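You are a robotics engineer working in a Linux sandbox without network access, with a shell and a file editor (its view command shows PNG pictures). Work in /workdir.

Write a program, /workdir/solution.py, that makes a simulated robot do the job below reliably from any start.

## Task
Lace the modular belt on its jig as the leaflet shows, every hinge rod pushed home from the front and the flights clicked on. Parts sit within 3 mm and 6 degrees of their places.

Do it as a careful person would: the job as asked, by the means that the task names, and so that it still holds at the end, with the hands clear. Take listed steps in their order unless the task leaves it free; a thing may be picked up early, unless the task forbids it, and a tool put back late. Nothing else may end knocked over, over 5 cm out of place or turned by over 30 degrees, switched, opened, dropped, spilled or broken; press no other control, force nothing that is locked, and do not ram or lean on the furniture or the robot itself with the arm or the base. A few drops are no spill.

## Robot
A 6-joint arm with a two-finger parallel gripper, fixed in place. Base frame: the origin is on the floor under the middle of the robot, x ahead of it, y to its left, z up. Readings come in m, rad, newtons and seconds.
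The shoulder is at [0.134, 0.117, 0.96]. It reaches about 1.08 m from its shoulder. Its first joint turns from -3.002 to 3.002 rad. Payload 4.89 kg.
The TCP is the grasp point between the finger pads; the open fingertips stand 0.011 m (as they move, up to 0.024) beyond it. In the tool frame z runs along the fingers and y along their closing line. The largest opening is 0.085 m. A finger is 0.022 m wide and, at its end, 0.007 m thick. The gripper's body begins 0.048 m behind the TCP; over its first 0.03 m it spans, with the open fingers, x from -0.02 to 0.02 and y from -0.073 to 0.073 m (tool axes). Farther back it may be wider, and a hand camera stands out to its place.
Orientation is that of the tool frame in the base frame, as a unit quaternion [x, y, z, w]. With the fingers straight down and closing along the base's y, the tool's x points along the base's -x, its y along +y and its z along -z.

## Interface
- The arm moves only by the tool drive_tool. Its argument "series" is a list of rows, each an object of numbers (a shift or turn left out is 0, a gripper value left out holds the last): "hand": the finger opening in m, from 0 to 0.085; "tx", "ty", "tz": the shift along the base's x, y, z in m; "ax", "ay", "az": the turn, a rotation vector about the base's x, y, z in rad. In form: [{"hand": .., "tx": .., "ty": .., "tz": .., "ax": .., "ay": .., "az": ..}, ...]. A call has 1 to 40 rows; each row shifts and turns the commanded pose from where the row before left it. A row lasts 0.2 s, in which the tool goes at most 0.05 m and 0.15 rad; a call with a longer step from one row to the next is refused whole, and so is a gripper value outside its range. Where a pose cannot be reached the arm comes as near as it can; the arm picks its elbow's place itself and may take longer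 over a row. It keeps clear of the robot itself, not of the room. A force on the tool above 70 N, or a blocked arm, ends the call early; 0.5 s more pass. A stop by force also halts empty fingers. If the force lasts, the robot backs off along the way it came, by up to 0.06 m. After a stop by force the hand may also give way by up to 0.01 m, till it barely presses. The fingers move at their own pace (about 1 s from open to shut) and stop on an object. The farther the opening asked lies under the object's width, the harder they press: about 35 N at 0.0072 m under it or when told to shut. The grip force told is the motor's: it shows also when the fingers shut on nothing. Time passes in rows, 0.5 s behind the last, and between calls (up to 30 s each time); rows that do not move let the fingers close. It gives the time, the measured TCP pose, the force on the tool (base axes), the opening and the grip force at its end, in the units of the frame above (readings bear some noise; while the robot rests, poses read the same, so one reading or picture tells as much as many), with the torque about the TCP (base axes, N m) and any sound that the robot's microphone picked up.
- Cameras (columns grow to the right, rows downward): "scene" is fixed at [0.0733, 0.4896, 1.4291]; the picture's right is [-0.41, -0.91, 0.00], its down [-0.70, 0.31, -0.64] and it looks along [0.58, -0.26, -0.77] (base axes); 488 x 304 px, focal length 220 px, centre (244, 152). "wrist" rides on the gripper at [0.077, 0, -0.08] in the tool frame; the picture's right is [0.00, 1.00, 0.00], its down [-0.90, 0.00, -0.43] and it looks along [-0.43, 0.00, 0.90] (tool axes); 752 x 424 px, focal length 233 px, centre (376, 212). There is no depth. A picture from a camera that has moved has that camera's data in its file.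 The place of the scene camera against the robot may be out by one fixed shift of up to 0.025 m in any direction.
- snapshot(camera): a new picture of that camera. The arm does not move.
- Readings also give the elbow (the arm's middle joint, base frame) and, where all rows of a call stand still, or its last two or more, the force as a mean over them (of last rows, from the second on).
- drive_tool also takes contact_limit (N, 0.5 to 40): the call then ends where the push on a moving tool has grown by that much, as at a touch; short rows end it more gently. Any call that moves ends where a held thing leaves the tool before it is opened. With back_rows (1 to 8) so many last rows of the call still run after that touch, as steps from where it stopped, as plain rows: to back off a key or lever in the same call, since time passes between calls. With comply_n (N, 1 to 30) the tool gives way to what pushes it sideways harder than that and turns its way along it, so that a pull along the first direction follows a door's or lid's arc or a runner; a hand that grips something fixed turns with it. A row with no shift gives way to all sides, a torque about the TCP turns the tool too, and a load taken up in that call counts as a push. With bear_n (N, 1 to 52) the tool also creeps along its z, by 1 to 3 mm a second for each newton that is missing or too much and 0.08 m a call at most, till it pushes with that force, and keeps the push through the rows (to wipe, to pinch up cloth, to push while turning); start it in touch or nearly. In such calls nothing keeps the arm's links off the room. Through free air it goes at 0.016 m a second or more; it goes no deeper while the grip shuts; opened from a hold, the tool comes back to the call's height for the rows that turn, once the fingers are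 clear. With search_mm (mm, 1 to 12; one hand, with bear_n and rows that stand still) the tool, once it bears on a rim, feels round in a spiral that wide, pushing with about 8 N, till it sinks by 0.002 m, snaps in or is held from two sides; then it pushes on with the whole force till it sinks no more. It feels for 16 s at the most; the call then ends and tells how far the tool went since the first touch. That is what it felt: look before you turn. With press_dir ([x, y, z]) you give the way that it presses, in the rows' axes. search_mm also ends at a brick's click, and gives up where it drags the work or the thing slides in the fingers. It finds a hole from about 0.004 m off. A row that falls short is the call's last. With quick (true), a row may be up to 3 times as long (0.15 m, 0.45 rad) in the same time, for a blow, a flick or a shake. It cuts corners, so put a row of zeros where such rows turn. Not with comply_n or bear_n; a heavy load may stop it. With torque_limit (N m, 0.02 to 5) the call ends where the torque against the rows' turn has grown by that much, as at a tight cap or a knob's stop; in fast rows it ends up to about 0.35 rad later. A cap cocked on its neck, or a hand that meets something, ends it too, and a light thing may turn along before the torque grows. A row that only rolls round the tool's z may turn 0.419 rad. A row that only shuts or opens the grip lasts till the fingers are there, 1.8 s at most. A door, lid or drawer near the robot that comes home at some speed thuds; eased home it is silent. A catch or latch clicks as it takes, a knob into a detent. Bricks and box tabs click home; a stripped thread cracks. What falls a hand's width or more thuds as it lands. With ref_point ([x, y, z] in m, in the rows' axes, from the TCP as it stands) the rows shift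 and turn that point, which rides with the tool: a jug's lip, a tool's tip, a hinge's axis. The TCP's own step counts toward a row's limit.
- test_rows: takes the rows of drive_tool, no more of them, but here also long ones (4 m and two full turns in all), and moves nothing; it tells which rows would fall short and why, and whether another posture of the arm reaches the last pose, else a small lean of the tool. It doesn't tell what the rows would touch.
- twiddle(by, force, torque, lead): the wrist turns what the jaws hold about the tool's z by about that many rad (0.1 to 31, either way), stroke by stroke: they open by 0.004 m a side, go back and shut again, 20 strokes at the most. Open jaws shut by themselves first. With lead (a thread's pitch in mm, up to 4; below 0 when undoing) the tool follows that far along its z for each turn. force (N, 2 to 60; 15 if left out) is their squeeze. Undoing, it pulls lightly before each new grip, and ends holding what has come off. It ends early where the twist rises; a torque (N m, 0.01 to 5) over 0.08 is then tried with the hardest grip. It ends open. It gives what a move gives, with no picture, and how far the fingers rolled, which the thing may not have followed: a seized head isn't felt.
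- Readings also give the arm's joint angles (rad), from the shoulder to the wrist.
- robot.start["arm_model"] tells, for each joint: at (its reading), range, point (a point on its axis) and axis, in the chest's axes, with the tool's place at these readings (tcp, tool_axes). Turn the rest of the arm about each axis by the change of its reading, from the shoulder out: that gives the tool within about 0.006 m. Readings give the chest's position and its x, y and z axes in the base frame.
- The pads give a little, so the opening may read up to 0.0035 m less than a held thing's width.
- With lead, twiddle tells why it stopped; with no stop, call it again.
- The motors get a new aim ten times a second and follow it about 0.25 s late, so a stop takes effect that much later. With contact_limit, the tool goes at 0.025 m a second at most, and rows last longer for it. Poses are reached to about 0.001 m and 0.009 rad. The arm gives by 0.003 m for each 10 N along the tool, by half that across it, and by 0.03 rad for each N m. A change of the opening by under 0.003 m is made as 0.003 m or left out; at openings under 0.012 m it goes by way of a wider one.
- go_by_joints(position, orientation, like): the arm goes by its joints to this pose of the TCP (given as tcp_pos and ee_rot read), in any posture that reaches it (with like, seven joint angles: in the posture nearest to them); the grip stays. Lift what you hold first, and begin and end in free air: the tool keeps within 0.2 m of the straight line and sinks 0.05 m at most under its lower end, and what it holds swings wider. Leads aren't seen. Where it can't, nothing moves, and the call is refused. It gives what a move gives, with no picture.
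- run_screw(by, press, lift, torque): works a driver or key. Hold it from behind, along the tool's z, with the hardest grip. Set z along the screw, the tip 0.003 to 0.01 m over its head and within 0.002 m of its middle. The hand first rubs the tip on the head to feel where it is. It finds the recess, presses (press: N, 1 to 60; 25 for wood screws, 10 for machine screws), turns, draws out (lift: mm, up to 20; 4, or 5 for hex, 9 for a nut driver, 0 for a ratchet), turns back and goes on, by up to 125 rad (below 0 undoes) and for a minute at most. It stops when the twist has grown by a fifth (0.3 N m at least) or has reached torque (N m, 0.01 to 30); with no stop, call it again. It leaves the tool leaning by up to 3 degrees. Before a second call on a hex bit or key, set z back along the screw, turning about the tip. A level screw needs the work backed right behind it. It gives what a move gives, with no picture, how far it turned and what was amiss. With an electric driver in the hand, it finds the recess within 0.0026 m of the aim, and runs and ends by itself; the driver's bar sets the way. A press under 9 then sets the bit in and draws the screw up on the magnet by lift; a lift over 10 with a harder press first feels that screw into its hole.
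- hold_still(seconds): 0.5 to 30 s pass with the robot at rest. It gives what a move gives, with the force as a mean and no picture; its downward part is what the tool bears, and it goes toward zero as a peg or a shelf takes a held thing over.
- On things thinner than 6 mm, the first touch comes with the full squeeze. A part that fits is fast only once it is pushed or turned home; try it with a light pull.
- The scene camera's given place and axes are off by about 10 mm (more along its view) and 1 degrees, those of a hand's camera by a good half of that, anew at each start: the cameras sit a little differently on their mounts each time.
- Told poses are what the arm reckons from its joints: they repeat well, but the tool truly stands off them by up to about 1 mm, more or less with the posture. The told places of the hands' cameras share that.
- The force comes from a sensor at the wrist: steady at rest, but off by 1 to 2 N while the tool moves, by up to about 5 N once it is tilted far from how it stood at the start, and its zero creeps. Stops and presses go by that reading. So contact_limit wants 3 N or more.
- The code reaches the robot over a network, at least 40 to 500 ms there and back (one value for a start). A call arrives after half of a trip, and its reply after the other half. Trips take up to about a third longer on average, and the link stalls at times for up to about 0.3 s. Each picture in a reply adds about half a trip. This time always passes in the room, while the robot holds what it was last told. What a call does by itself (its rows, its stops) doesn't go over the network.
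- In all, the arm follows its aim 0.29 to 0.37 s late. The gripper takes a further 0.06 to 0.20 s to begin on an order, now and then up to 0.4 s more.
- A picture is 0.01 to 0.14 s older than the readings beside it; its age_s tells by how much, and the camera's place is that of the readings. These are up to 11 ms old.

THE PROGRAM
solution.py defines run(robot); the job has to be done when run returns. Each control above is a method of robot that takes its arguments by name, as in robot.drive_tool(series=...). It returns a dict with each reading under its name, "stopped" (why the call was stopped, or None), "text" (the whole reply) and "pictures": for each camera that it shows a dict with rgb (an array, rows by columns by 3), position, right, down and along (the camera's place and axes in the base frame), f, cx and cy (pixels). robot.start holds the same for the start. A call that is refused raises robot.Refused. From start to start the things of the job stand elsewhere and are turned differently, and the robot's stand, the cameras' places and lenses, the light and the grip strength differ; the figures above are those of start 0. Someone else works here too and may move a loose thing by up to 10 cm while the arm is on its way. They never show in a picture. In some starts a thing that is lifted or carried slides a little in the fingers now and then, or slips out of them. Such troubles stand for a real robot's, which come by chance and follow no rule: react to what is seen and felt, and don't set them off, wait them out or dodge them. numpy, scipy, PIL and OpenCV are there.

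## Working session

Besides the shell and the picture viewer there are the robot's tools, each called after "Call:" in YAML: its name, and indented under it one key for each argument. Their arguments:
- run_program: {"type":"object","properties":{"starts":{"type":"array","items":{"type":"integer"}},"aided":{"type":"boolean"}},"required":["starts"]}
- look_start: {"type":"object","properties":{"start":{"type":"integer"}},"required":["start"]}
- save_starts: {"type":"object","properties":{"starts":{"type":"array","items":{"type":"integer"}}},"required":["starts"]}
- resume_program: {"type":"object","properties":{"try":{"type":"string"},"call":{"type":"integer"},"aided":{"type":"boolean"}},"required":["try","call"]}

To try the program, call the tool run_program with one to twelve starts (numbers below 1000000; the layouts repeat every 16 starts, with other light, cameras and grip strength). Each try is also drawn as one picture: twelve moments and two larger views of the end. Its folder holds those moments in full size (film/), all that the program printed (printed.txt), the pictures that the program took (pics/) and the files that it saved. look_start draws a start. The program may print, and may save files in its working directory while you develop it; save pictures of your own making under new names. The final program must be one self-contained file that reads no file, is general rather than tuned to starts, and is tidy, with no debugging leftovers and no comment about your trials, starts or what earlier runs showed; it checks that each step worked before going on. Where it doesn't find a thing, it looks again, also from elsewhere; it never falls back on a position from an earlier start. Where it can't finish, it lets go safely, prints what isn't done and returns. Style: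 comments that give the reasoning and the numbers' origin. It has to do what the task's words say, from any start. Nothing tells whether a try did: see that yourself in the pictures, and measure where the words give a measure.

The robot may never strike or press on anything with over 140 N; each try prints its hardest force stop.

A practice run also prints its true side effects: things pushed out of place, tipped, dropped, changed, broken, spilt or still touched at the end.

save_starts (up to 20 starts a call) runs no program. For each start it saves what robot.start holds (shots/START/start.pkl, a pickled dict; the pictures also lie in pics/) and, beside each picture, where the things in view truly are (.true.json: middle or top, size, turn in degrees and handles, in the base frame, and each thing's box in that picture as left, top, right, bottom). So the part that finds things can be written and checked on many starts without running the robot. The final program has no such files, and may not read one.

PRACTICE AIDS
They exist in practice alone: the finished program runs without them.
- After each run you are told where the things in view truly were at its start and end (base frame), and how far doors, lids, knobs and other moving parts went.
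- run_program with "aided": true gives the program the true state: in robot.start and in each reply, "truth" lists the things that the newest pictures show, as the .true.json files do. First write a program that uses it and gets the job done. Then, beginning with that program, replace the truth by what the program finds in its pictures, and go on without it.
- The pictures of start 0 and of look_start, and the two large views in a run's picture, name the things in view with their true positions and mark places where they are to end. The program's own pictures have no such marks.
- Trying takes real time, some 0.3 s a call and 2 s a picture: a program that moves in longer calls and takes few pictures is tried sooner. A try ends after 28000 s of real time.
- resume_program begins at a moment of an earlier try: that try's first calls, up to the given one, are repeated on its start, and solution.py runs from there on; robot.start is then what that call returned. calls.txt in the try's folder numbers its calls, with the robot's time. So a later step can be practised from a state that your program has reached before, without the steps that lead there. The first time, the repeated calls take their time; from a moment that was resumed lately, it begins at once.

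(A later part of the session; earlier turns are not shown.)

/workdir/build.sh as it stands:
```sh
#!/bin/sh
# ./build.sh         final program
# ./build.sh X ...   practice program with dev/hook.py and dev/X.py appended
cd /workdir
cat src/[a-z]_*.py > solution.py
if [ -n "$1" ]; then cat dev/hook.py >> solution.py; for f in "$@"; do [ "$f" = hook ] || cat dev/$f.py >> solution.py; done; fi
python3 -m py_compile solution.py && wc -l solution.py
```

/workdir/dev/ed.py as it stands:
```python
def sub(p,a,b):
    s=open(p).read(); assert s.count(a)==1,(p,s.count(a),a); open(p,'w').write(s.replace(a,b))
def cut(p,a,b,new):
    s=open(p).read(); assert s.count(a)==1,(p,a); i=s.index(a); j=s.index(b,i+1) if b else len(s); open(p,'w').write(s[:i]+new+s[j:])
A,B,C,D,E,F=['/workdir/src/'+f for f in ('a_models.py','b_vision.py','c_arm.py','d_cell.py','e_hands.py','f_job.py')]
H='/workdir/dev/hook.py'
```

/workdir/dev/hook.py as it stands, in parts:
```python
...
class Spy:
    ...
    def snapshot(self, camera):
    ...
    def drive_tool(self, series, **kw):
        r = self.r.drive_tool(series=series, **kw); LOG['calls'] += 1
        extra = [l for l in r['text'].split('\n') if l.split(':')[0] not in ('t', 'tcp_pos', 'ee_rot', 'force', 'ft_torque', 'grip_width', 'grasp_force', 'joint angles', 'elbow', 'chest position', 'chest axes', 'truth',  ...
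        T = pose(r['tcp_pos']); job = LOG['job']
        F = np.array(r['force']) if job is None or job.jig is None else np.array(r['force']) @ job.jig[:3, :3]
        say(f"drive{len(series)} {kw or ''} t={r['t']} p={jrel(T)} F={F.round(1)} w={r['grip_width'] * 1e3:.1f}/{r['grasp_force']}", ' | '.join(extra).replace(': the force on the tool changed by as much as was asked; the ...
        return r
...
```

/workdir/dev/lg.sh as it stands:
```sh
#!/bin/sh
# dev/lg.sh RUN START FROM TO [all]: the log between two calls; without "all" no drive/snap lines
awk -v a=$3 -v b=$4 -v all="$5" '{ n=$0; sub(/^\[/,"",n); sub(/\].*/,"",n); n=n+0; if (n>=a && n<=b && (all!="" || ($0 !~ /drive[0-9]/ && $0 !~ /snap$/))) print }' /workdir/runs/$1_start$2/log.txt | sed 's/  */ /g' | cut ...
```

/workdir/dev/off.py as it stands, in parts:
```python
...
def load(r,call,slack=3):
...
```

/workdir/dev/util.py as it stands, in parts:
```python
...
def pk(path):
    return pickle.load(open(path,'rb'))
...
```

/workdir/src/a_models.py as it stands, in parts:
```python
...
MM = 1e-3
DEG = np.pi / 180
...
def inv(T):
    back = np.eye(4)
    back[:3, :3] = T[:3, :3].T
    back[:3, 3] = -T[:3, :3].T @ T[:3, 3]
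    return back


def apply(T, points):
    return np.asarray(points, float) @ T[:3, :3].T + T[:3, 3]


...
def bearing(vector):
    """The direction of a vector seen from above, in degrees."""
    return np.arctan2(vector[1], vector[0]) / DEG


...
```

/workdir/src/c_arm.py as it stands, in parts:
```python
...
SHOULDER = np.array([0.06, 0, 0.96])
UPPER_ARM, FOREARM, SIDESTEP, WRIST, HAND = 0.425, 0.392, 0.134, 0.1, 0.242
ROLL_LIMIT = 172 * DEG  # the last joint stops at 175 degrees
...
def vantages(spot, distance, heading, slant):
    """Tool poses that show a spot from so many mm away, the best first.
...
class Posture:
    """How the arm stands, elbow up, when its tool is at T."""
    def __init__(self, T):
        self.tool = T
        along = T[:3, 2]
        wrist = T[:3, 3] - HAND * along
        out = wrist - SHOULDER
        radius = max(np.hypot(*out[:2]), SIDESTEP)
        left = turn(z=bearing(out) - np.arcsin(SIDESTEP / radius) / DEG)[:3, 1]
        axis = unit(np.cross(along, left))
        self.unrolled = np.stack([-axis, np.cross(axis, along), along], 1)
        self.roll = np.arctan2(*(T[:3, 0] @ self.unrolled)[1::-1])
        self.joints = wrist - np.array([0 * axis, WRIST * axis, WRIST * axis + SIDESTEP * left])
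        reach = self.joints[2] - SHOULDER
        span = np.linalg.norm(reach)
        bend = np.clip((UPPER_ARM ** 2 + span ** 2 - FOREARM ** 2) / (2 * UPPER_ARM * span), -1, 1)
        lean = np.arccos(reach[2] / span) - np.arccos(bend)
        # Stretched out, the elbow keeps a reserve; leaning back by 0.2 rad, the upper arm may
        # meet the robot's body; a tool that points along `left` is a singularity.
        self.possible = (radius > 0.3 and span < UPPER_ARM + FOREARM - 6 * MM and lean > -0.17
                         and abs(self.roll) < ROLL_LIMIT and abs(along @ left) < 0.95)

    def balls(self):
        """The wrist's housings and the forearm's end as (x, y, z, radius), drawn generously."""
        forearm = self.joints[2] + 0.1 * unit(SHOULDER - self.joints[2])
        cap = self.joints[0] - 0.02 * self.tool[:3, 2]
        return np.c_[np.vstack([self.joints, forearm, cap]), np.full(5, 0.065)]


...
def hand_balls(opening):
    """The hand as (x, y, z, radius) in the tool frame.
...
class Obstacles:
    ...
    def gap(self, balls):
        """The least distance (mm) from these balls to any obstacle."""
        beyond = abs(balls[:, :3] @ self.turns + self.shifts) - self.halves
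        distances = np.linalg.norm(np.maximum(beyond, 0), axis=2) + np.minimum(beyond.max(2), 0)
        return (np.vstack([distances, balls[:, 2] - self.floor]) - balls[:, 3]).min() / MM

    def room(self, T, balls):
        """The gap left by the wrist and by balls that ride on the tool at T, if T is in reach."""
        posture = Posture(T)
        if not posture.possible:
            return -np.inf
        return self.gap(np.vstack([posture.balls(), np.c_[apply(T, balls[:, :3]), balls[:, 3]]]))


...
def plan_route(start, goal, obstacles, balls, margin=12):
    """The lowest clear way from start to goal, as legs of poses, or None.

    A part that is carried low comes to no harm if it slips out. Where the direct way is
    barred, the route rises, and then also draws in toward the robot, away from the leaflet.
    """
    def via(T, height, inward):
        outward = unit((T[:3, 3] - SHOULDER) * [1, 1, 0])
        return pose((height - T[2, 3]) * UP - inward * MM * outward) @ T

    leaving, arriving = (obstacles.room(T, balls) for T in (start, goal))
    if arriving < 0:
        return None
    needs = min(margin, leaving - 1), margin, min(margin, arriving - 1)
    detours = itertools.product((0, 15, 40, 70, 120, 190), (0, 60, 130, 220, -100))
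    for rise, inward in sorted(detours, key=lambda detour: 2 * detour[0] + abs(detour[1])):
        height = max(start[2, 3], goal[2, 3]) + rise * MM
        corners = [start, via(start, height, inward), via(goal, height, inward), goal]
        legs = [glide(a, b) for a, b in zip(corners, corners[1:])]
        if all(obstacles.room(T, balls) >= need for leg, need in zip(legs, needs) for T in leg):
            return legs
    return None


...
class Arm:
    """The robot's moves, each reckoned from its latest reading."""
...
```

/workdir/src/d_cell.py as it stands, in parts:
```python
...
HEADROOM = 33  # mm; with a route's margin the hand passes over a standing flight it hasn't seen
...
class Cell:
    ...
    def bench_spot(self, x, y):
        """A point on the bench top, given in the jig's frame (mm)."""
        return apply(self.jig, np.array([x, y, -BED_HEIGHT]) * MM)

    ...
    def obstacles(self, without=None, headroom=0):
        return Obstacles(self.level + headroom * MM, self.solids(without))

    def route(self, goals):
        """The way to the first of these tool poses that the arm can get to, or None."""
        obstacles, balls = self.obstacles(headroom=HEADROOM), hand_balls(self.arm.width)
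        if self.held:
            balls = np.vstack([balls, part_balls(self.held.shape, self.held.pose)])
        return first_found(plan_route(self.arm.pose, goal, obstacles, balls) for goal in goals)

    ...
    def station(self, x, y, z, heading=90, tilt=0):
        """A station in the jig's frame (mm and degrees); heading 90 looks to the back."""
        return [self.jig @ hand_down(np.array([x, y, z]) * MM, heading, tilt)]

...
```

```bash
cd /workdir; dev/lg.sh 024 100 116 175 all | head -120
```

```text
[116] drive3 t=262.6 p=[79.7 -0.7 40. ] F=[0.1 0.1 0.9] w=55.9/29.6 
[117] drive3 t=264.1 p=[80.5 0.2 39.8] F=[ 0.1 -0.2 0.8] w=55.9/29.8 
[118] drive3 t=265.6 p=[80.2 0.1 39.6] F=[ 0.1 -0. 0.6] w=55.9/29.8 
[119] drive21 {'contact_limit': 6} t=270.7 p=[80.4 0.2 22.7] F=[-0.1 0.2 0.9] w=55.9/30.0 stopped in row 21 
[119] > let_go 0.068
[120] drive3 t=272.5 p=[80.3 0.3 22.8] F=[-0.1 0.4 0.5] w=68.4/0.0 
[121] drive5 t=274.4 p=[79.7 -0.8 65.3] F=[ 0.4 -0.3 -0.1] w=68.4/0.1 
[122] snap
[122] seated 5 [-0.67 0.41 1.84]
[122] > fit_part 6
[122] > pick plain module q=0.88 at [-263.8 324.3 -16.8] yaw -41.3 tilt 0
[123] drive19 t=279.9 p=[-263.2 322. 43.6] F=[1.6 0.1 1.3] w=68.4/0.0 
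[123] > inspect plain module q=0.88 at [-263.8 324.3 -16.8] yaw -41.3 tilt 0
[124] snap
[124] plain module q=0.92 at [-263.9 325.6 -17.7] yaw -41.5 tilt 0 
[124] !! Trouble in pick : there is no room to take a plain module
[124] !! Trouble in fit_part : there is no room to take a plain module
[124] PRINT Looking again: there is no room to take a plain module.
[124] > free_hand
[125] drive5 t=282.4 p=[-263.6 321.7 87. ] F=[ 0.3 -0.1 -0.2] w=68.4/0.1 
[126] drive3 t=284.3 p=[-263.6 321.7 87. ] F=[ 0.4 -0.1 -0.2] w=85.2/0.0 
[126] > restock
[126] > study plain module [-263.9 325.6 -17.7]
[127] drive7 t=286.6 p=[-266. 335.3 86.1] F=[ 1.1 0.1 -0.2] w=85.2/0.0 
[128] snap
[129] drive32 t=294.6 p=[-272. 292.4 80.3] F=[ 0.3 -0.3 0.7] w=85.2/0.1 
[130] snap
[131] drive40 t=304.1 p=[-244. 304.1 80.7] F=[ 0.5 -0.1 0.1] w=85.2/0.0 
[132] drive6 t=306.2 p=[-241.2 305.4 80.6] F=[ 0.1 -0.4 0.6] w=85.2/0.0 
[133] snap
[133] studied: 0.83 plain module q=1.00 at [-263.6 325.3 -16.9] yaw -41.4 tilt 0 
[133] > locate_leaflet
[133] leaflet [ 89.8 260. -24. ] -50.6175841386966
[133] > take_stock
[134] drive29 t=314.5 p=[-240.7 303.5 127.8] F=[ 1. -0. 0.2] w=85.2/0.0 out of reach, approached as far as the arm can: row 2 (row 2: joint 3 at its end (1 is at the shoulder); short by 0.01 m and 0.0 rad) 
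[134] !! Trouble in take_stock : the arm was held up on its way
[134] !! Trouble in restock : the arm was held up on its way
[134] PRINT Looking again: the arm was held up on its way.
[134] > free_hand
[134] > restock
[134] > locate_leaflet
[134] leaflet [ 89.8 260. -24. ] -50.6175841386966
[134] > take_stock
[135] drive28 t=322.9 p=[ 0.1 -28.6 137.6] F=[0.6 0.1 0.4] w=85.2/0.0 
[136] snap
[137] drive11 t=326.7 p=[280.4 -48.3 137.3] F=[ 0.2 0.2 -0.7] w=85.2/0.0 
[138] snap
[139] drive9 t=330.4 p=[250.1 162.1 137.8] F=[ 0.5 -0.6 0.7] w=85.2/0.1 
[140] snap
[140] plain module q=1.00 at [-263.6 325.3 -16.9] yaw -41.4 tilt 0
[140] rod q=0.90 at [320.7 -94.6 -5.4] yaw -56.1 tilt 0
[140] rod q=0.87 at [220.3 -74.9 -5.4] yaw -56.1 tilt 0
[140] rod q=0.87 at [ 354.2 -101. -5.6] yaw -56.1 tilt 0
[140] rod q=0.87 at [187. -68.3 -5.5] yaw -56.0 tilt 0
[140] rod q=0.85 at [287.3 -87.9 -5.4] yaw -56.2 tilt 0
[140] rod q=0.84 at [253.9 -81.4 -5.5] yaw -56.1 tilt 0
[140] flight q=0.91 at [372. 179.2 -5.1] yaw -197.4 tilt 1
[140] flight q=0.89 at [197.5 97.3 -5.3] yaw -261.1 tilt 0
[140] flight q=0.82 at [201.7 191.6 -5.3] yaw -223.3 tilt 0
[140] > study rod [320.7 -94.6 -5.4]
[141] drive14 t=334.9 p=[319.5 -85. 85.9] F=[ 0.6 -0.8 -0.1] w=85.2/0.1 
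[142] snap
[143] drive36 t=343.6 p=[ 306.2 -124.2 80.3] F=[ 0.7 -0.8 0.6] w=85.2/0.1 
[144] snap
[145] drive18 t=348.6 p=[330.1 -98.8 85.6] F=[ 0.5 -0.2 0.7] w=85.2/0.1 
[146] snap
[146] studied: 0.87 rod q=1.00 at [320.6 -94.5 -5.5] yaw -56.1 tilt 0 
[146] > study rod [220.3 -74.9 -5.4]
[147] drive9 t=355.8 p=[229.6 -70.6 85.7] F=[1.8 0.1 0.5] w=85.2/0.1 
[148] snap
[149] drive21 t=361.5 p=[212.5 -69. 85.8] F=[ 0.1 -0.3 0.6] w=85.2/0.0 
[150] snap
[151] drive39 t=370.8 p=[217.7 -84.9 85.4] F=[-0.2 0.4 0.2] w=85.2/0.1 
[152] snap
[152] studied: 0.88 rod q=1.00 at [220.6 -74.9 -5.1] yaw -56.2 tilt 0 
[152] > study rod [ 354.2 -101. -5.6]
[153] drive26 t=381.3 p=[359.8 -91.3 86. ] F=[0.4 0.1 0. ] w=85.2/0.0 
[154] snap
[155] drive21 t=386.9 p=[ 343.8 -100.3 86.4] F=[0.3 0.1 0.1] w=85.2/0.1 
[156] snap
[157] drive40 t=396.4 p=[ 359.7 -110.5 86.3] F=[ 0.3 -0.1 0.2] w=85.2/0.2 
[158] drive2 t=397.7 p=[ 359.8 -110.5 85.5] F=[ 0.4 -0.6 0.5] w=85.2/0.0 
[159] snap
[159] studied: 0.87 rod q=1.00 at [ 353.9 -100.9 -5.3] yaw -56.2 tilt 0 
[159] > study rod [187. -68.3 -5.5]
[160] drive27 t=408.4 p=[184.8 -59. 85.8] F=[ 1.1 -0.2 -0.1] w=85.2/0.1 
[161] snap
[162] drive36 t=417.0 p=[ 182.6 -100.1 80.8] F=[-0.3 0.3 0.3] w=85.2/0.0 
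[163] snap
[164] drive18 t=422.1 p=[196.9 -71. 85.2] F=[ 0.4 -0.2 0.5] w=85.2/0.1 
[165] snap
[165] studied: 0.89 rod q=1.00 at [187.2 -68.2 -5.3] yaw -56.1 tilt 0 
[165] > study rod [287.3 -87.9 -5.4]
[166] drive12 t=429.6 p=[297.1 -85. 85.7] F=[1. 0.1 0.5] w=85.2/0.1 
[167] snap
[168] drive21 t=435.2 p=[279.6 -81.1 85.8] F=[-0.1 -0.6 0.3] w=85.2/0.0 
[169] snap
[170] drive39 t=444.5 p=[284.7 -96.7 85.9] F=[-0.6 0.1 -0.2] w=85.2/0.0 
[171] snap
[171] studied: 0.88 rod q=1.00 at [287.2 -87.8 -5.3] yaw -56.0 tilt 0 
[171] > study rod [253.9 -81.4 -5.5]
[172] drive27 t=455.0 p=[258.9 -73.6 86. ] F=[ 0.7 -0.6 0.9] w=85.2/0.0 
[173] snap
[174] drive20 t=460.4 p=[243.2 -81.1 86.1] F=[ 0.4 -0.7 0.7] w=85.2/0.0 
[175] snap
```

```bash
cd /workdir; sed -n 126,136p runs/024_start100/calls.txt | cut -c1-700; cat dev/off.py
```

```text
126 284.3 s drive_tool
127 286.6 s drive_tool
128 287.0 s snapshot
129 294.6 s drive_tool
130 294.9 s snapshot
131 304.1 s drive_tool
132 306.2 s drive_tool
133 306.5 s snapshot
134 314.5 s drive_tool
135 322.9 s drive_tool
136 323.1 s snapshot
# offline access to a run's pictures with the program's state
import sys,glob,os,pickle; sys.path.insert(0,'/workdir/dev')
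from util import pk,json,Image,cam
exec(''.join(open(f).read() for f in sorted(glob.glob('/workdir/src/[a-z]_*.py'))))
np.set_printoptions(suppress=True,linewidth=200,precision=2)
SHAPES={s.name:s for s in RESTS}
NAMES = {'plain belt module': PLAIN, 'studded belt module': STUDDED, 'hinge rod': ROD, 'belt flight': FLIGHT}
class FakeArm:
    pass
def rundir(r): return r if isinstance(r,str) else glob.glob(f'/workdir/runs/{r:03d}_*')[0]
def load(r,call,slack=3):
    r=rundir(r); d=pk(f'{r}/s{call:03d}.pkl')
    fs=sorted(f for f in glob.glob(f'{r}/pics/*_wrist.png'))
    best=min(fs,key=lambda f:(round(float(np.linalg.norm(np.array(json.load(open(f[:-4]+'.json'))['position'])-d['pic']['position'])),4),abs(int(os.path.basename(f).split('_')[0])-d['n'])))
    pic=dict(d['pic']); pic['rgb']=np.array(Image.open(best).convert('RGB'))
    job=Job.__new__(Job); job.__dict__.update(d['state'])
    job.loose=[Part(SHAPES[n],*r) for n,*r in d['state']['loose']]; job.shunned=d['state'].get('shunned',[]); job.studies=0
    h=d['state']['held']; job.held=h and Part(SHAPES[h[0]],*h[1:])
    job.arm=FakeArm(); job.arm.pose=d['tool']; job.arm.width=d['width']
    v=View(pic,job.mount); v.blocked=grow(v.cover([apply(d['tool'],p) for p in hand_pieces(d['width'])]),slack)
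    v.raw=pic['rgb']; v.truth=d['truth']; v.file=best
    job.look=lambda *a:v
    return job,v
def draw(v,items=(),box=None,k=3,mask=None,edges=True):
    box=box or (0,0,752,424)
    im=v.raw.copy()
    if mask is not None: im[mask>0]=(im[mask>0]*0.7+[60,0,60]).astype(np.uint8)
    im=cv2.resize(im[box[1]:box[3],box[0]:box[2]],None,fx=k,fy=k,interpolation=cv2.INTER_CUBIC)
    for shape,T in items:
        pts,px,n=outline(v,inv(v.camera)@T,shape,v.blocked if mask is None else mask)
        if not len(px): continue
        off,good=find_edges(v,shape.colour,px,n,2)
        for p,o,g,nn in zip(px,off,good,n):
            q=((p+0.5-box[:2])*k-0.5).round().astype(int); cv2.circle(im,tuple(int(a) for a in q),1,(0,255,0) if g and abs(o)<0.8 else (255,255,0) if g else (255,0,0),-1)
    return im[::-1,::-1].copy()
def save(ims,cols,out='/tmp/a.png',labels=None):
    ims=list(ims)
    if labels:
        for im,l in zip(ims,labels): cv2.putText(im,str(l),(4,16),0,0.55,(0,0,0),3); cv2.putText(im,str(l),(4,16),0,0.55,(255,255,255),1)
    while len(ims)%cols: ims.append(np.zeros_like(ims[0]))
    Image.fromarray(np.vstack([np.hstack(ims[i:i+cols]) for i in range(0,len(ims),cols)])).save(out)
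```

```bash
cd /workdir; dev/lg.sh 024 101 278 312 all | head -70; cat dev/x7.py; cat dev/x6.py
```

```text
[278] snap
[278] flight q=0.93 at [319.5 180.3 -5.2] yaw -225.2 tilt 1 
[279] drive3 t=577.4 p=[320.1 180.3 44.4] F=[-0.4 -0.2 -0.4] w=72.0/0.1 
[280] drive11 {'contact_limit': 5} t=580.3 p=[320. 179.8 0.4] F=[ 0.1 0.7 -0.1] w=72.0/0.1 
[281] drive3 t=582.3 p=[320. 179.8 0.7] F=[-0.1 0.4 0.4] w=56.0/36.0 
[282] drive5 t=584.0 p=[318.9 180.6 42.9] F=[ 0.1 -0.4 -0.6] w=56.0/36.0 
[282] > click_flight 15
[283] drive14 t=587.5 p=[81.6 0.2 64.1] F=[0.1 0.6 0.2] w=56.0/36.0 
[284] snap
[284] held: steady 220/0.83 [-0.1 -0.12 0.78 -0.03 0.06 0.27] slid 235/0.90 [-0.22 -0. 1.08 0.12 0.7 0.38] 
[285] drive3 t=589.1 p=[80.3 -0.4 48.5] F=[ 0.4 0.2 -0.4] w=56.0/36.0 
[286] drive3 t=590.5 p=[80.9 0.6 47.3] F=[-0.5 -0.5 0.4] w=56.0/36.0 
[287] drive3 t=591.8 p=[79.2 0.3 48.4] F=[-0.5 -0.4 -0.6] w=56.0/36.1 
[288] drive24 {'contact_limit': 35} t=597.0 p=[79.9 0.5 42. ] F=[ 0.1 -0.3 -0.3] w=56.0/35.8 stopped in row 23 
[289] drive4 t=598.5 p=[80.2 0.1 64.9] F=[-0.5 -0.1 -0.9] w=56.0/35.8 
[289] !! Trouble in click_flight : a flight does not click on
[289] !! Trouble in fit_part : a flight does not click on
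[289] PRINT Looking again: a flight does not click on.
[289] > free_hand
[290] drive4 t=600.0 p=[80.2 0.2 84.9] F=[-0.3 0.4 -0.4] w=56.0/36.4 
[290] > put_down
[291] drive32 t=607.2 p=[ 80.8 139.9 47.2] F=[-0.5 0.2 -0.1] w=56.0/35.7 
[292] drive24 {'contact_limit': 4} t=612.8 p=[ 81. 139.7 0.3] F=[-0.9 0.6 2.4] w=56.0/35.8 
[292] > let_go 0.068
[293] drive3 t=614.3 p=[ 81.1 139.7 -0.5] F=[-0.9 -0.2 -0. ] w=67.8/0.1 
[294] drive5 t=616.0 p=[ 81.1 139.7 42. ] F=[-0.2 0.4 -0.6] w=67.8/0.0 
[295] drive3 t=617.8 p=[ 81.1 139.7 42. ] F=[-0.1 0.4 -0.7] w=85.1/0.0 
[295] > restock
[295] > locate_leaflet
[296] drive24 t=623.3 p=[ -0.9 -89.6 220.1] F=[-0.4 -0.1 0.9] w=85.1/0.0 
[297] snap
[297] leaflet [ 52.4 251. -24. ] -39.96706183796874
[297] > take_stock
[298] drive12 t=626.8 p=[ -0.5 -27.4 137.6] F=[-0.6 -0.2 0.1] w=85.1/0.0 
[299] snap
[299] flight q=0.79 at [ 80.6 140.1 -5.6] yaw -224.5 tilt 0
[299] > clear_jig
[299] > check_belt
[300] drive8 t=629.4 p=[-64.7 -5.3 94.7] F=[-0.4 -0.2 -0. ] w=85.1/0.1 
[301] snap
[302] drive6 t=631.5 p=[65.3 -4.6 95.4] F=[-1.1 -0.1 0.2] w=85.1/0.1 
[303] snap
[303] > fit_part 15
[303] > pick flight q=0.79 at [ 80.6 140.1 -5.6] yaw -224.5 tilt 0
[304] drive20 t=636.7 p=[ 80. 140.7 43.4] F=[-0.6 -0.3 0.2] w=85.1/0.0 
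[305] drive3 t=638.4 p=[ 80. 140.7 43.5] F=[-0.6 -0.4 0.4] w=72.0/0.0 
[305] > inspect flight q=0.79 at [ 80.6 140.1 -5.6] yaw -224.5 tilt 0
[306] snap
[306] flight q=0.93 at [ 80.7 139.9 -5.3] yaw -224.7 tilt 1 
[307] drive3 t=639.9 p=[ 80.9 140.1 43.4] F=[-0.8 -0.4 -0.3] w=72.0/0.1 
[308] drive11 {'contact_limit': 5} t=642.9 p=[ 81.1 139.9 0. ] F=[0.1 0.4 0.5] w=72.0/0.0 
[309] drive3 t=644.8 p=[ 80.9 139.8 0.7] F=[-0.8 0.1 0.6] w=56.0/35.9 
[310] drive5 t=646.5 p=[ 80.7 139.9 43.4] F=[-0.3 0.3 -0.6] w=56.0/36.2 
[310] > click_flight 15
[311] drive9 t=649.0 p=[80.6 -0. 63.4] F=[-0.1 0.6 -0.4] w=56.0/36.2 
[312] snap
[312] held: steady 215/0.82 [ 0.01 0.09 0.47 -0.01 -0. -0.13] slid 221/0.84 [ 0.02 0.11 0.45 -0.07 -0.03 -0.18] 

# practice only: takes up an earlier try's state
_init2 = Job.__init__
def _resumed(self, robot):
    _init2(self, robot)
    restore(self, pickle.load(open(open('/workdir/dev/resume.txt').read().strip(), 'rb'))['state'])
Job.__init__ = _resumed

# practice only: lets go of some parts near the jig, to exercise the recovery
DROP = dict(dice=None, done=set(), share=0.3)
_approach = Job.approach
def _dropping(self, place, lead):
    if DROP['dice'] is None:
        DROP['dice'] = np.random.default_rng(int(self.robot.start['pictures']['wrist']['rgb'].sum()) % 100000)
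    dice, key = DROP['dice'], len(self.belt)
    if key not in DROP['done']:
        DROP['done'].add(key)
        if dice.random() < DROP['share']:
            goal = lead @ place @ inv(self.held.pose)
            legs = self.route([goal])
            poses = [T for leg in legs for T in leg]
            far = dice.choice([0.0, 0.02, 0.04, 0.07, 0.11, 0.3])
            k = next(i for i, T in enumerate(poses) if np.hypot(*(T - goal)[:2, 3]) <= far + 1e-6)
            self.arm.follow([poses[:k + 1]])
            say('INJECT drop of', self.held.shape.name, 'at', jrel(self.arm.pose @ self.held.pose))
            self.arm.holds = 0
            step = np.clip(goal[:3, 3] - self.arm.pose[:3, 3], -0.012, 0.012) * [1, 1, 0] * dice.random()
            w = self.arm.width
            self.arm.drive([dict(tx=step[0], ty=step[1], hand=w + 0.008)] + [dict(tx=step[0], ty=step[1])] * 2 + Arm.REST)
            self.arm.grip(max(0, w - 0.009))
            raise Trouble("a part was let go for practice")
    return _approach(self, place, lead)
Job.approach = _dropping
```

```bash
cd /workdir; cat > /tmp/q.py <<'E'
import sys; sys.path.insert(0,'/workdir/dev')
from off import *
job,v=load('/workdir/runs/024_start100',133)
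T=job.arm.pose; P=Posture(T)
print(P.possible, np.linalg.norm(P.joints[2]-SHOULDER), P.roll/DEG)
print(job.obstacles(headroom=HEADROOM).room(T,hand_balls(0.085)))
s=pk('/workdir/shots/0/start.pkl'); print(s['arm_model'])
E
python3 /tmp/q.py; cat dev/t2.py
```

```text
False 0.8127819540330886 140.41158696389283
-inf
{'at': [-0.56304, -0.19181, 0.0, 1.97938, 1.78861, 1.57132, -0.56147], 'range': [[-2.96706, 2.96706], [-1.65806, 1.95477], [0.0, 0.0], [0.03491, 2.86234], [-1.15192, 4.76475], [-2.96706, 2.96706], [-3.05433, 3.05433]], 'point': [[0.06, 0.0, 0.0], [0.1337, 0.1167, 0.0], [0.1337, 0.1167, 0.0], [-0.0048, 0.0491, 0.4172], [0.319, -0.1552, 0.3329], [0.3868, -0.0478, 0.3329], [0.4714, -0.1012, 0.233]], 'axis': [[0.0, 0.0, 1.0], [0.5337, 0.8457, 0.0], [0.0, 0.0, 0.0], [0.5337, 0.8457, 0.0], [-0.5337, -0.8457, 0.0], [-0.8457, 0.5337, -0.0009], [0.0005, -0.001, -1.0]], 'slides': [False, False, False, False, False, False, False], 'tcp': [0.4715, -0.1014, 0.0909], 'tool_axes': [[-1.0, 0.0014, -0.0005], [0.0014, 1.0, -0.001], [0.0005, -0.001, -1.0]]}
# offline: can every part of every layout be planned for?
exec(open('/workdir/dev/off.py').read())
import time
JIGS={0:(0.510,0.438),1:(.363,.506),2:(.511,.569),4:(.468,.397),5:(.51,.514),6:(.429,.512),7:(.469,.619),8:(.431,.587),9:(.29,.502),10:(.44,.577),12:(.435,.51),13:(.473,.467),14:(.436,.44),15:(.507,.444)}
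for s,j in JIGS.items():
    job=Job.__new__(Job); job.jig=pose([*j,0.764])@turn(z=-45); job.leaflet=job.jig@shift(20,255,-24)@SHEET_LEAN
    job.belt=set(); job.cradles=[]; job.loose=[]; job.held=None; job.shunned=[]
    th=[]
    for c in ('scene','wrist'):
        for t in json.load(open(f'/workdir/shots/{s}/pics/000_{c}.true.json'))['things']:
            if t['name'] in NAMES and not any(o['name']==t['name'] and o['centre']==t['centre'] for o in th): th.append(t)
    for t in th:
        sh=NAMES[t['name']]; rest=CRADLED_ROD if sh is ROD else RESTS[sh][t['tilt']>20]
        job.loose.append(Part(sh,pose([*t['centre'][:2],0.74])@turn(z=t['yaw'])@rest))
    job.cradles=[p.pose for p in job.loose if p.shape is ROD]
    job.ground=[*apply(job.jig,PLATE.corners),*apply(job.leaflet,grid((-212,212),[0],[0]))]+[p.middle for p in job.loose]
    out=[]; t0=time.time()
    for i,(sh,_) in enumerate(BELT):
        for k in range(4):
            parts=[p for p in job.loose if p.shape is sh]
            if not parts: break
            part=min(parts,key=lambda part:(not job.direct_grasp(part,job.obstacles(part)),np.linalg.norm(part.middle-job.place(i)[:3,3])))
            g,d=job.plan_grasp(part)
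            if g is None: out.append(f'{i}:FAIL r={np.hypot(*(part.middle-SHOULDER)[:2]):.3f}'); job.loose.remove(part); break
            job.loose.remove(part); held=Part(sh,inv(g.tool)@part.pose)
            tilt=np.arcsin(g.tool[2,0])/DEG
            if d:
                if g.opening<0.07 and sh is not ROD or g.tool[2,3]>0.766 and sh is not ROD: out.append(f'{i}:o{g.opening*1e3:.0f}z{(g.tool[2,3]-.74)*1e3:.0f}')
                break
            _,tool,end=job.plan_landing(part,[g],12); end=end.pose
            out.append(f'{i}:[r{np.hypot(*(part.middle-SHOULDER)[:2]):.2f} t{-tilt:.0f} w{g.width*1e3:.0f} ->t{-np.arcsin(tool[2,0])/DEG:.0f} up{end[2,2]:.0f} {(apply(inv(job.jig),end[:3,3])[:2]*1e3).round()}]')
            job.loose.append(Part(sh,end))
        job.belt.add(i)
    print(s,f'{time.time()-t0:.1f}s',' '.join(out),flush=True)
```

```bash
cd /workdir; cp -r src /tmp/src_before_ctx7; cat > /tmp/e.py <<'E'
import sys; sys.path.insert(0,'/workdir/dev')
from ed import *
cut(C,"        # Stretched out, the elbow keeps a reserve;","    def balls(self):",'''        # What is left to the nearest limit, in mm or degrees. Stretched out, the elbow keeps
        # the 6 mm by which the joint model may err; leaning back by 0.2 rad, the upper arm may
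        # meet the robot's body; a tool that points along `left` is a singularity.
        self.spare = min((radius - 0.3) / MM, (UPPER_ARM + FOREARM - span) / MM - 6,
                         (lean + 0.17) / DEG, (ROLL_LIMIT - abs(self.roll)) / DEG,
                         72 - np.arcsin(min(abs(along @ left), 1)) / DEG)
        self.possible = self.spare > 0

''')
cut(C,"    def room(self, T, balls):","        return self.gap(np.vstack([posture",'''    def room(self, T, balls, overreach=0):
        """The gap left by the wrist and by balls that ride on the tool at T, if T is in reach."""
        posture = Posture(T)
        if not posture.spare + overreach > 0:
            return -np.inf
''')
sub(C,'''    leaving, arriving = (obstacles.room(T, balls) for T in (start, goal))
''','''    # The arm may stand a little nearer to things or to its limits than a route would take it.
    overreach = max(0, 0.5 - Posture(start).spare)
    leaving, arriving = obstacles.room(start, balls, overreach), obstacles.room(goal, balls)
''')
sub(C,'''        if all(obstacles.room(T, balls) >= need for leg, need in zip(legs, needs) for T in leg):
''','''        if all(obstacles.room(T, balls, overreach) >= need
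               for leg, need in zip(legs, needs) for T in leg):
''')
E
python3 /tmp/e.py; cat > /tmp/q.py <<'E'
import sys; sys.path.insert(0,'/workdir/dev')
from off import *
job,v=load('/workdir/runs/024_start100',133)
T=job.arm.pose; P=Posture(T)
print(P.spare)
for st in [job.station(x,-90,220,tilt=35) for x in (0,-120,120)]+[vantages(job.bench_spot(0,-40),250,bearing(job.jig[:,1]),15)]:
    legs=job.route(st)
    print(legs and [(len(l),round(min(Posture(T).spare for T in l),1),(apply(inv(job.jig),l[-1][:3,3])*1e3).round()) for l in legs])
E
python3 /tmp/q.py
cat > dev/x8.py <<'E'

def run(robot):
    arm = Arm(robot)
    print(arm.reading['tcp_pos'])
    r = robot.drive_tool(series=Arm.REST, bear_n=30, search_mm=3, press_dir=[0, 0, -1])
    print(r['text'])
    r = robot.drive_tool(series=Arm.REST)
    print(r['text'][:300])
    robot.snapshot(camera='wrist')
E
./build.sh x8
```

```text
-1.7819540330886676
None
None
None
[(3, np.float64(14.9), array([-226.,  247.,  138.])), (23, np.float64(17.7), array([ -1., -88., 137.])), (2, np.float64(21.5), array([ -0., -28., 137.]))]
2011 solution.py
```

Call:
resume_program:
  try: "024_start101"
  call: 288

```text
start 101: the program ran to its end; ended at 606 s after 3 calls; force stops 0; side effects: lacing flight is still touched; picture: runs/025_start101/film.png
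truly, at the start (base frame, m): plain belt module middle [0.432, 0.711, 0.747], turned 44.0 degrees; studded belt module middle [0.264, 0.701, 0.75], turned -4.0 degrees; plain belt module middle [0.56, 0.658, 0.747], turned -19.0 degrees; studded belt module middle [0.449, 0.423, 0.75], turned 162.0 degrees; plain belt module middle [0.367, 0.486, 0.747], turned 42.0 degrees; studded belt module middle [0.193, 0.821, 0.75], turned 85.0 degrees; plain belt module middle [0.389, 0.84, 0.747], turned -80.0 degrees; hinge rod middle [0.705, 0.308, 0.759], turned -80.0 degrees; hinge rod middle [0.711, 0.274, 0.759], turned -80.0 degrees; hinge rod middle [0.717, 0.241, 0.759], turned -80.0 degrees; hinge rod middle [0.723, 0.207, 0.759], turned -80.0 degrees; hinge rod middle [0.729, 0.174, 0.759], turned -80.0 degrees; hinge rod middle [0.735, 0.141, 0.759], turned -80.0 degrees; belt flight middle [0.706, 0.51, 0.758], turned -20.0 degrees; belt flight middle [0.78, 0.454, 0.758], turned -23.0 degrees; belt flight middle [0.88, 0.41, 0.758], turned -13.0 degrees
truly, at the end (base frame, m): plain belt module middle [0.424, 0.594, 0.771], turned -44.0 degrees; studded belt module middle [0.509, 0.509, 0.774], turned -44.0 degrees; plain belt module middle [0.537, 0.481, 0.771], turned -45.0 degrees; plain belt module middle [0.481, 0.538, 0.771], turned -45.0 degrees; studded belt module middle [0.566, 0.452, 0.774], turned -45.0 degrees; plain belt module middle [0.594, 0.424, 0.771], turned -46.0 degrees; hinge rod middle [0.49, 0.519, 0.77], turned -44.0 degrees; hinge rod middle [0.519, 0.49, 0.77], turned -44.0 degrees; hinge rod middle [0.547, 0.462, 0.772], turned -45.0 degrees; belt flight middle [0.453, 0.566, 0.797], turned -45.0 degrees; belt flight middle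 [0.509, 0.509, 0.797], turned -45.0 degrees; belt flight middle [0.566, 0.451, 0.797], turned -45.0 degrees; rod rest middle [0.725, 0.225, 0.75], turned -80.0 degrees; leaflet middle [0.781, 0.717, 0.873], turned -40.0 degrees
[0.5656, 0.4538, 0.8069]
t: 604.7
tcp_pos: [0.5663, 0.4514, 0.8043]
ee_rot: [0.382, 0.924, 0.01, -0.017]
force: [-1.1, 0.3, 2.7]
mean force: [-1.73, -0.22, 8.28]
ft_torque: [-0.22, -0.13, 0.01]
grip_width: 0.056
grasp_force: 35.9
joint angles: [0.517, 0.661, 0.0, 1.595, 2.251, 1.534, 1.3]
elbow: [0.2841, 0.1351, 1.2951]
joints allow a turn about the tool's z of: [1.745, -4.363]
the tool went since the first touch: [0.0003, -0.0023, -0.0003]
chest position: [0.0001, -0.0, 0.96]
chest axes: [[1.0, -0.0001, 0.0001], [0.0001, 1.0, 0.0001], [-0.0001, -0.0001, 1.0]]
heard: snap
stopped in row 2: it sank and bears again, or is held from two sides; the commanded pose is now the measured one
t: 605.8
tcp_pos: [0.5663, 0.4515, 0.8043]
ee_rot: [0.382, 0.924, 0.009, -0.016]
force: [-0.9, 0.3, 2.2]
mean force: [-0.85, 0.28, 2.24]
ft_torque: [-0.18, -0.15, 0.01]
grip_width: 0.056
grasp_force: 35.6
joint angles: [0.517, 0.661, 0.0, 1.595, 2.251, 1.534, 1.3]
elbow: [0.2841, 0.1351, 1.2951]
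joi
```

```bash
cd /workdir; awk 'length>100 {print FILENAME":"FNR": "length": "$0}' src/*.py; python3 -m pyflakes --version 2>/dev/null; python3 -m pycodestyle --version 2>/dev/null
```

```text
src/b_vision.py:364: 101:     chords = np.vstack([dice.choice(piece, (120 // len(shape.pieces), 2)) for piece in shape.pieces])
src/b_vision.py:376: 101:             spots[down], turns[down], costs[down] = new_spots[down], new_turns[down], new_costs[down]
src/b_vision.py:379: 103:     return [pose(spot, vector) @ pose(-shape.middle) for spot, vector in zip(spots, turns.as_rotvec())]
src/b_vision.py:412: 101:     pocket, face = grid(range(-4, 5, 2), range(-8, 9, 2), [0]), grid((-9, 9), range(-24, 25, 4), [0])
src/b_vision.py:424: 117:         middles = np.vstack([middles, shape.middle * [1, 0, 1] + np.outer([shape.low[1], shape.high[1]], [0, 1, 0])])
src/b_vision.py:438: 102:         scores = np.mean([view.lookup(image, spots[:, None] + apply(turn(z=yaw), points), 0.4).mean(1)
src/d_cell.py:310: 101:             fit = Fit([(view, shape, hidden)], place, place, (1, 4, 0.5, 0, 0, 0), (9, 6, 4, 2, 1.5))
src/e_hands.py:269: 102:         for mm in range(0, 65, 8) if part.studied and (part.shape is ROD or abs(across) > 28) else ():
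src/e_hands.py:287: 101:         slid = max((Fit(layers, guess, pads, (2, 0.3, 6, 0.3, 12, 0.5), start=(x, 0, z, 0, pitch, 0))
```

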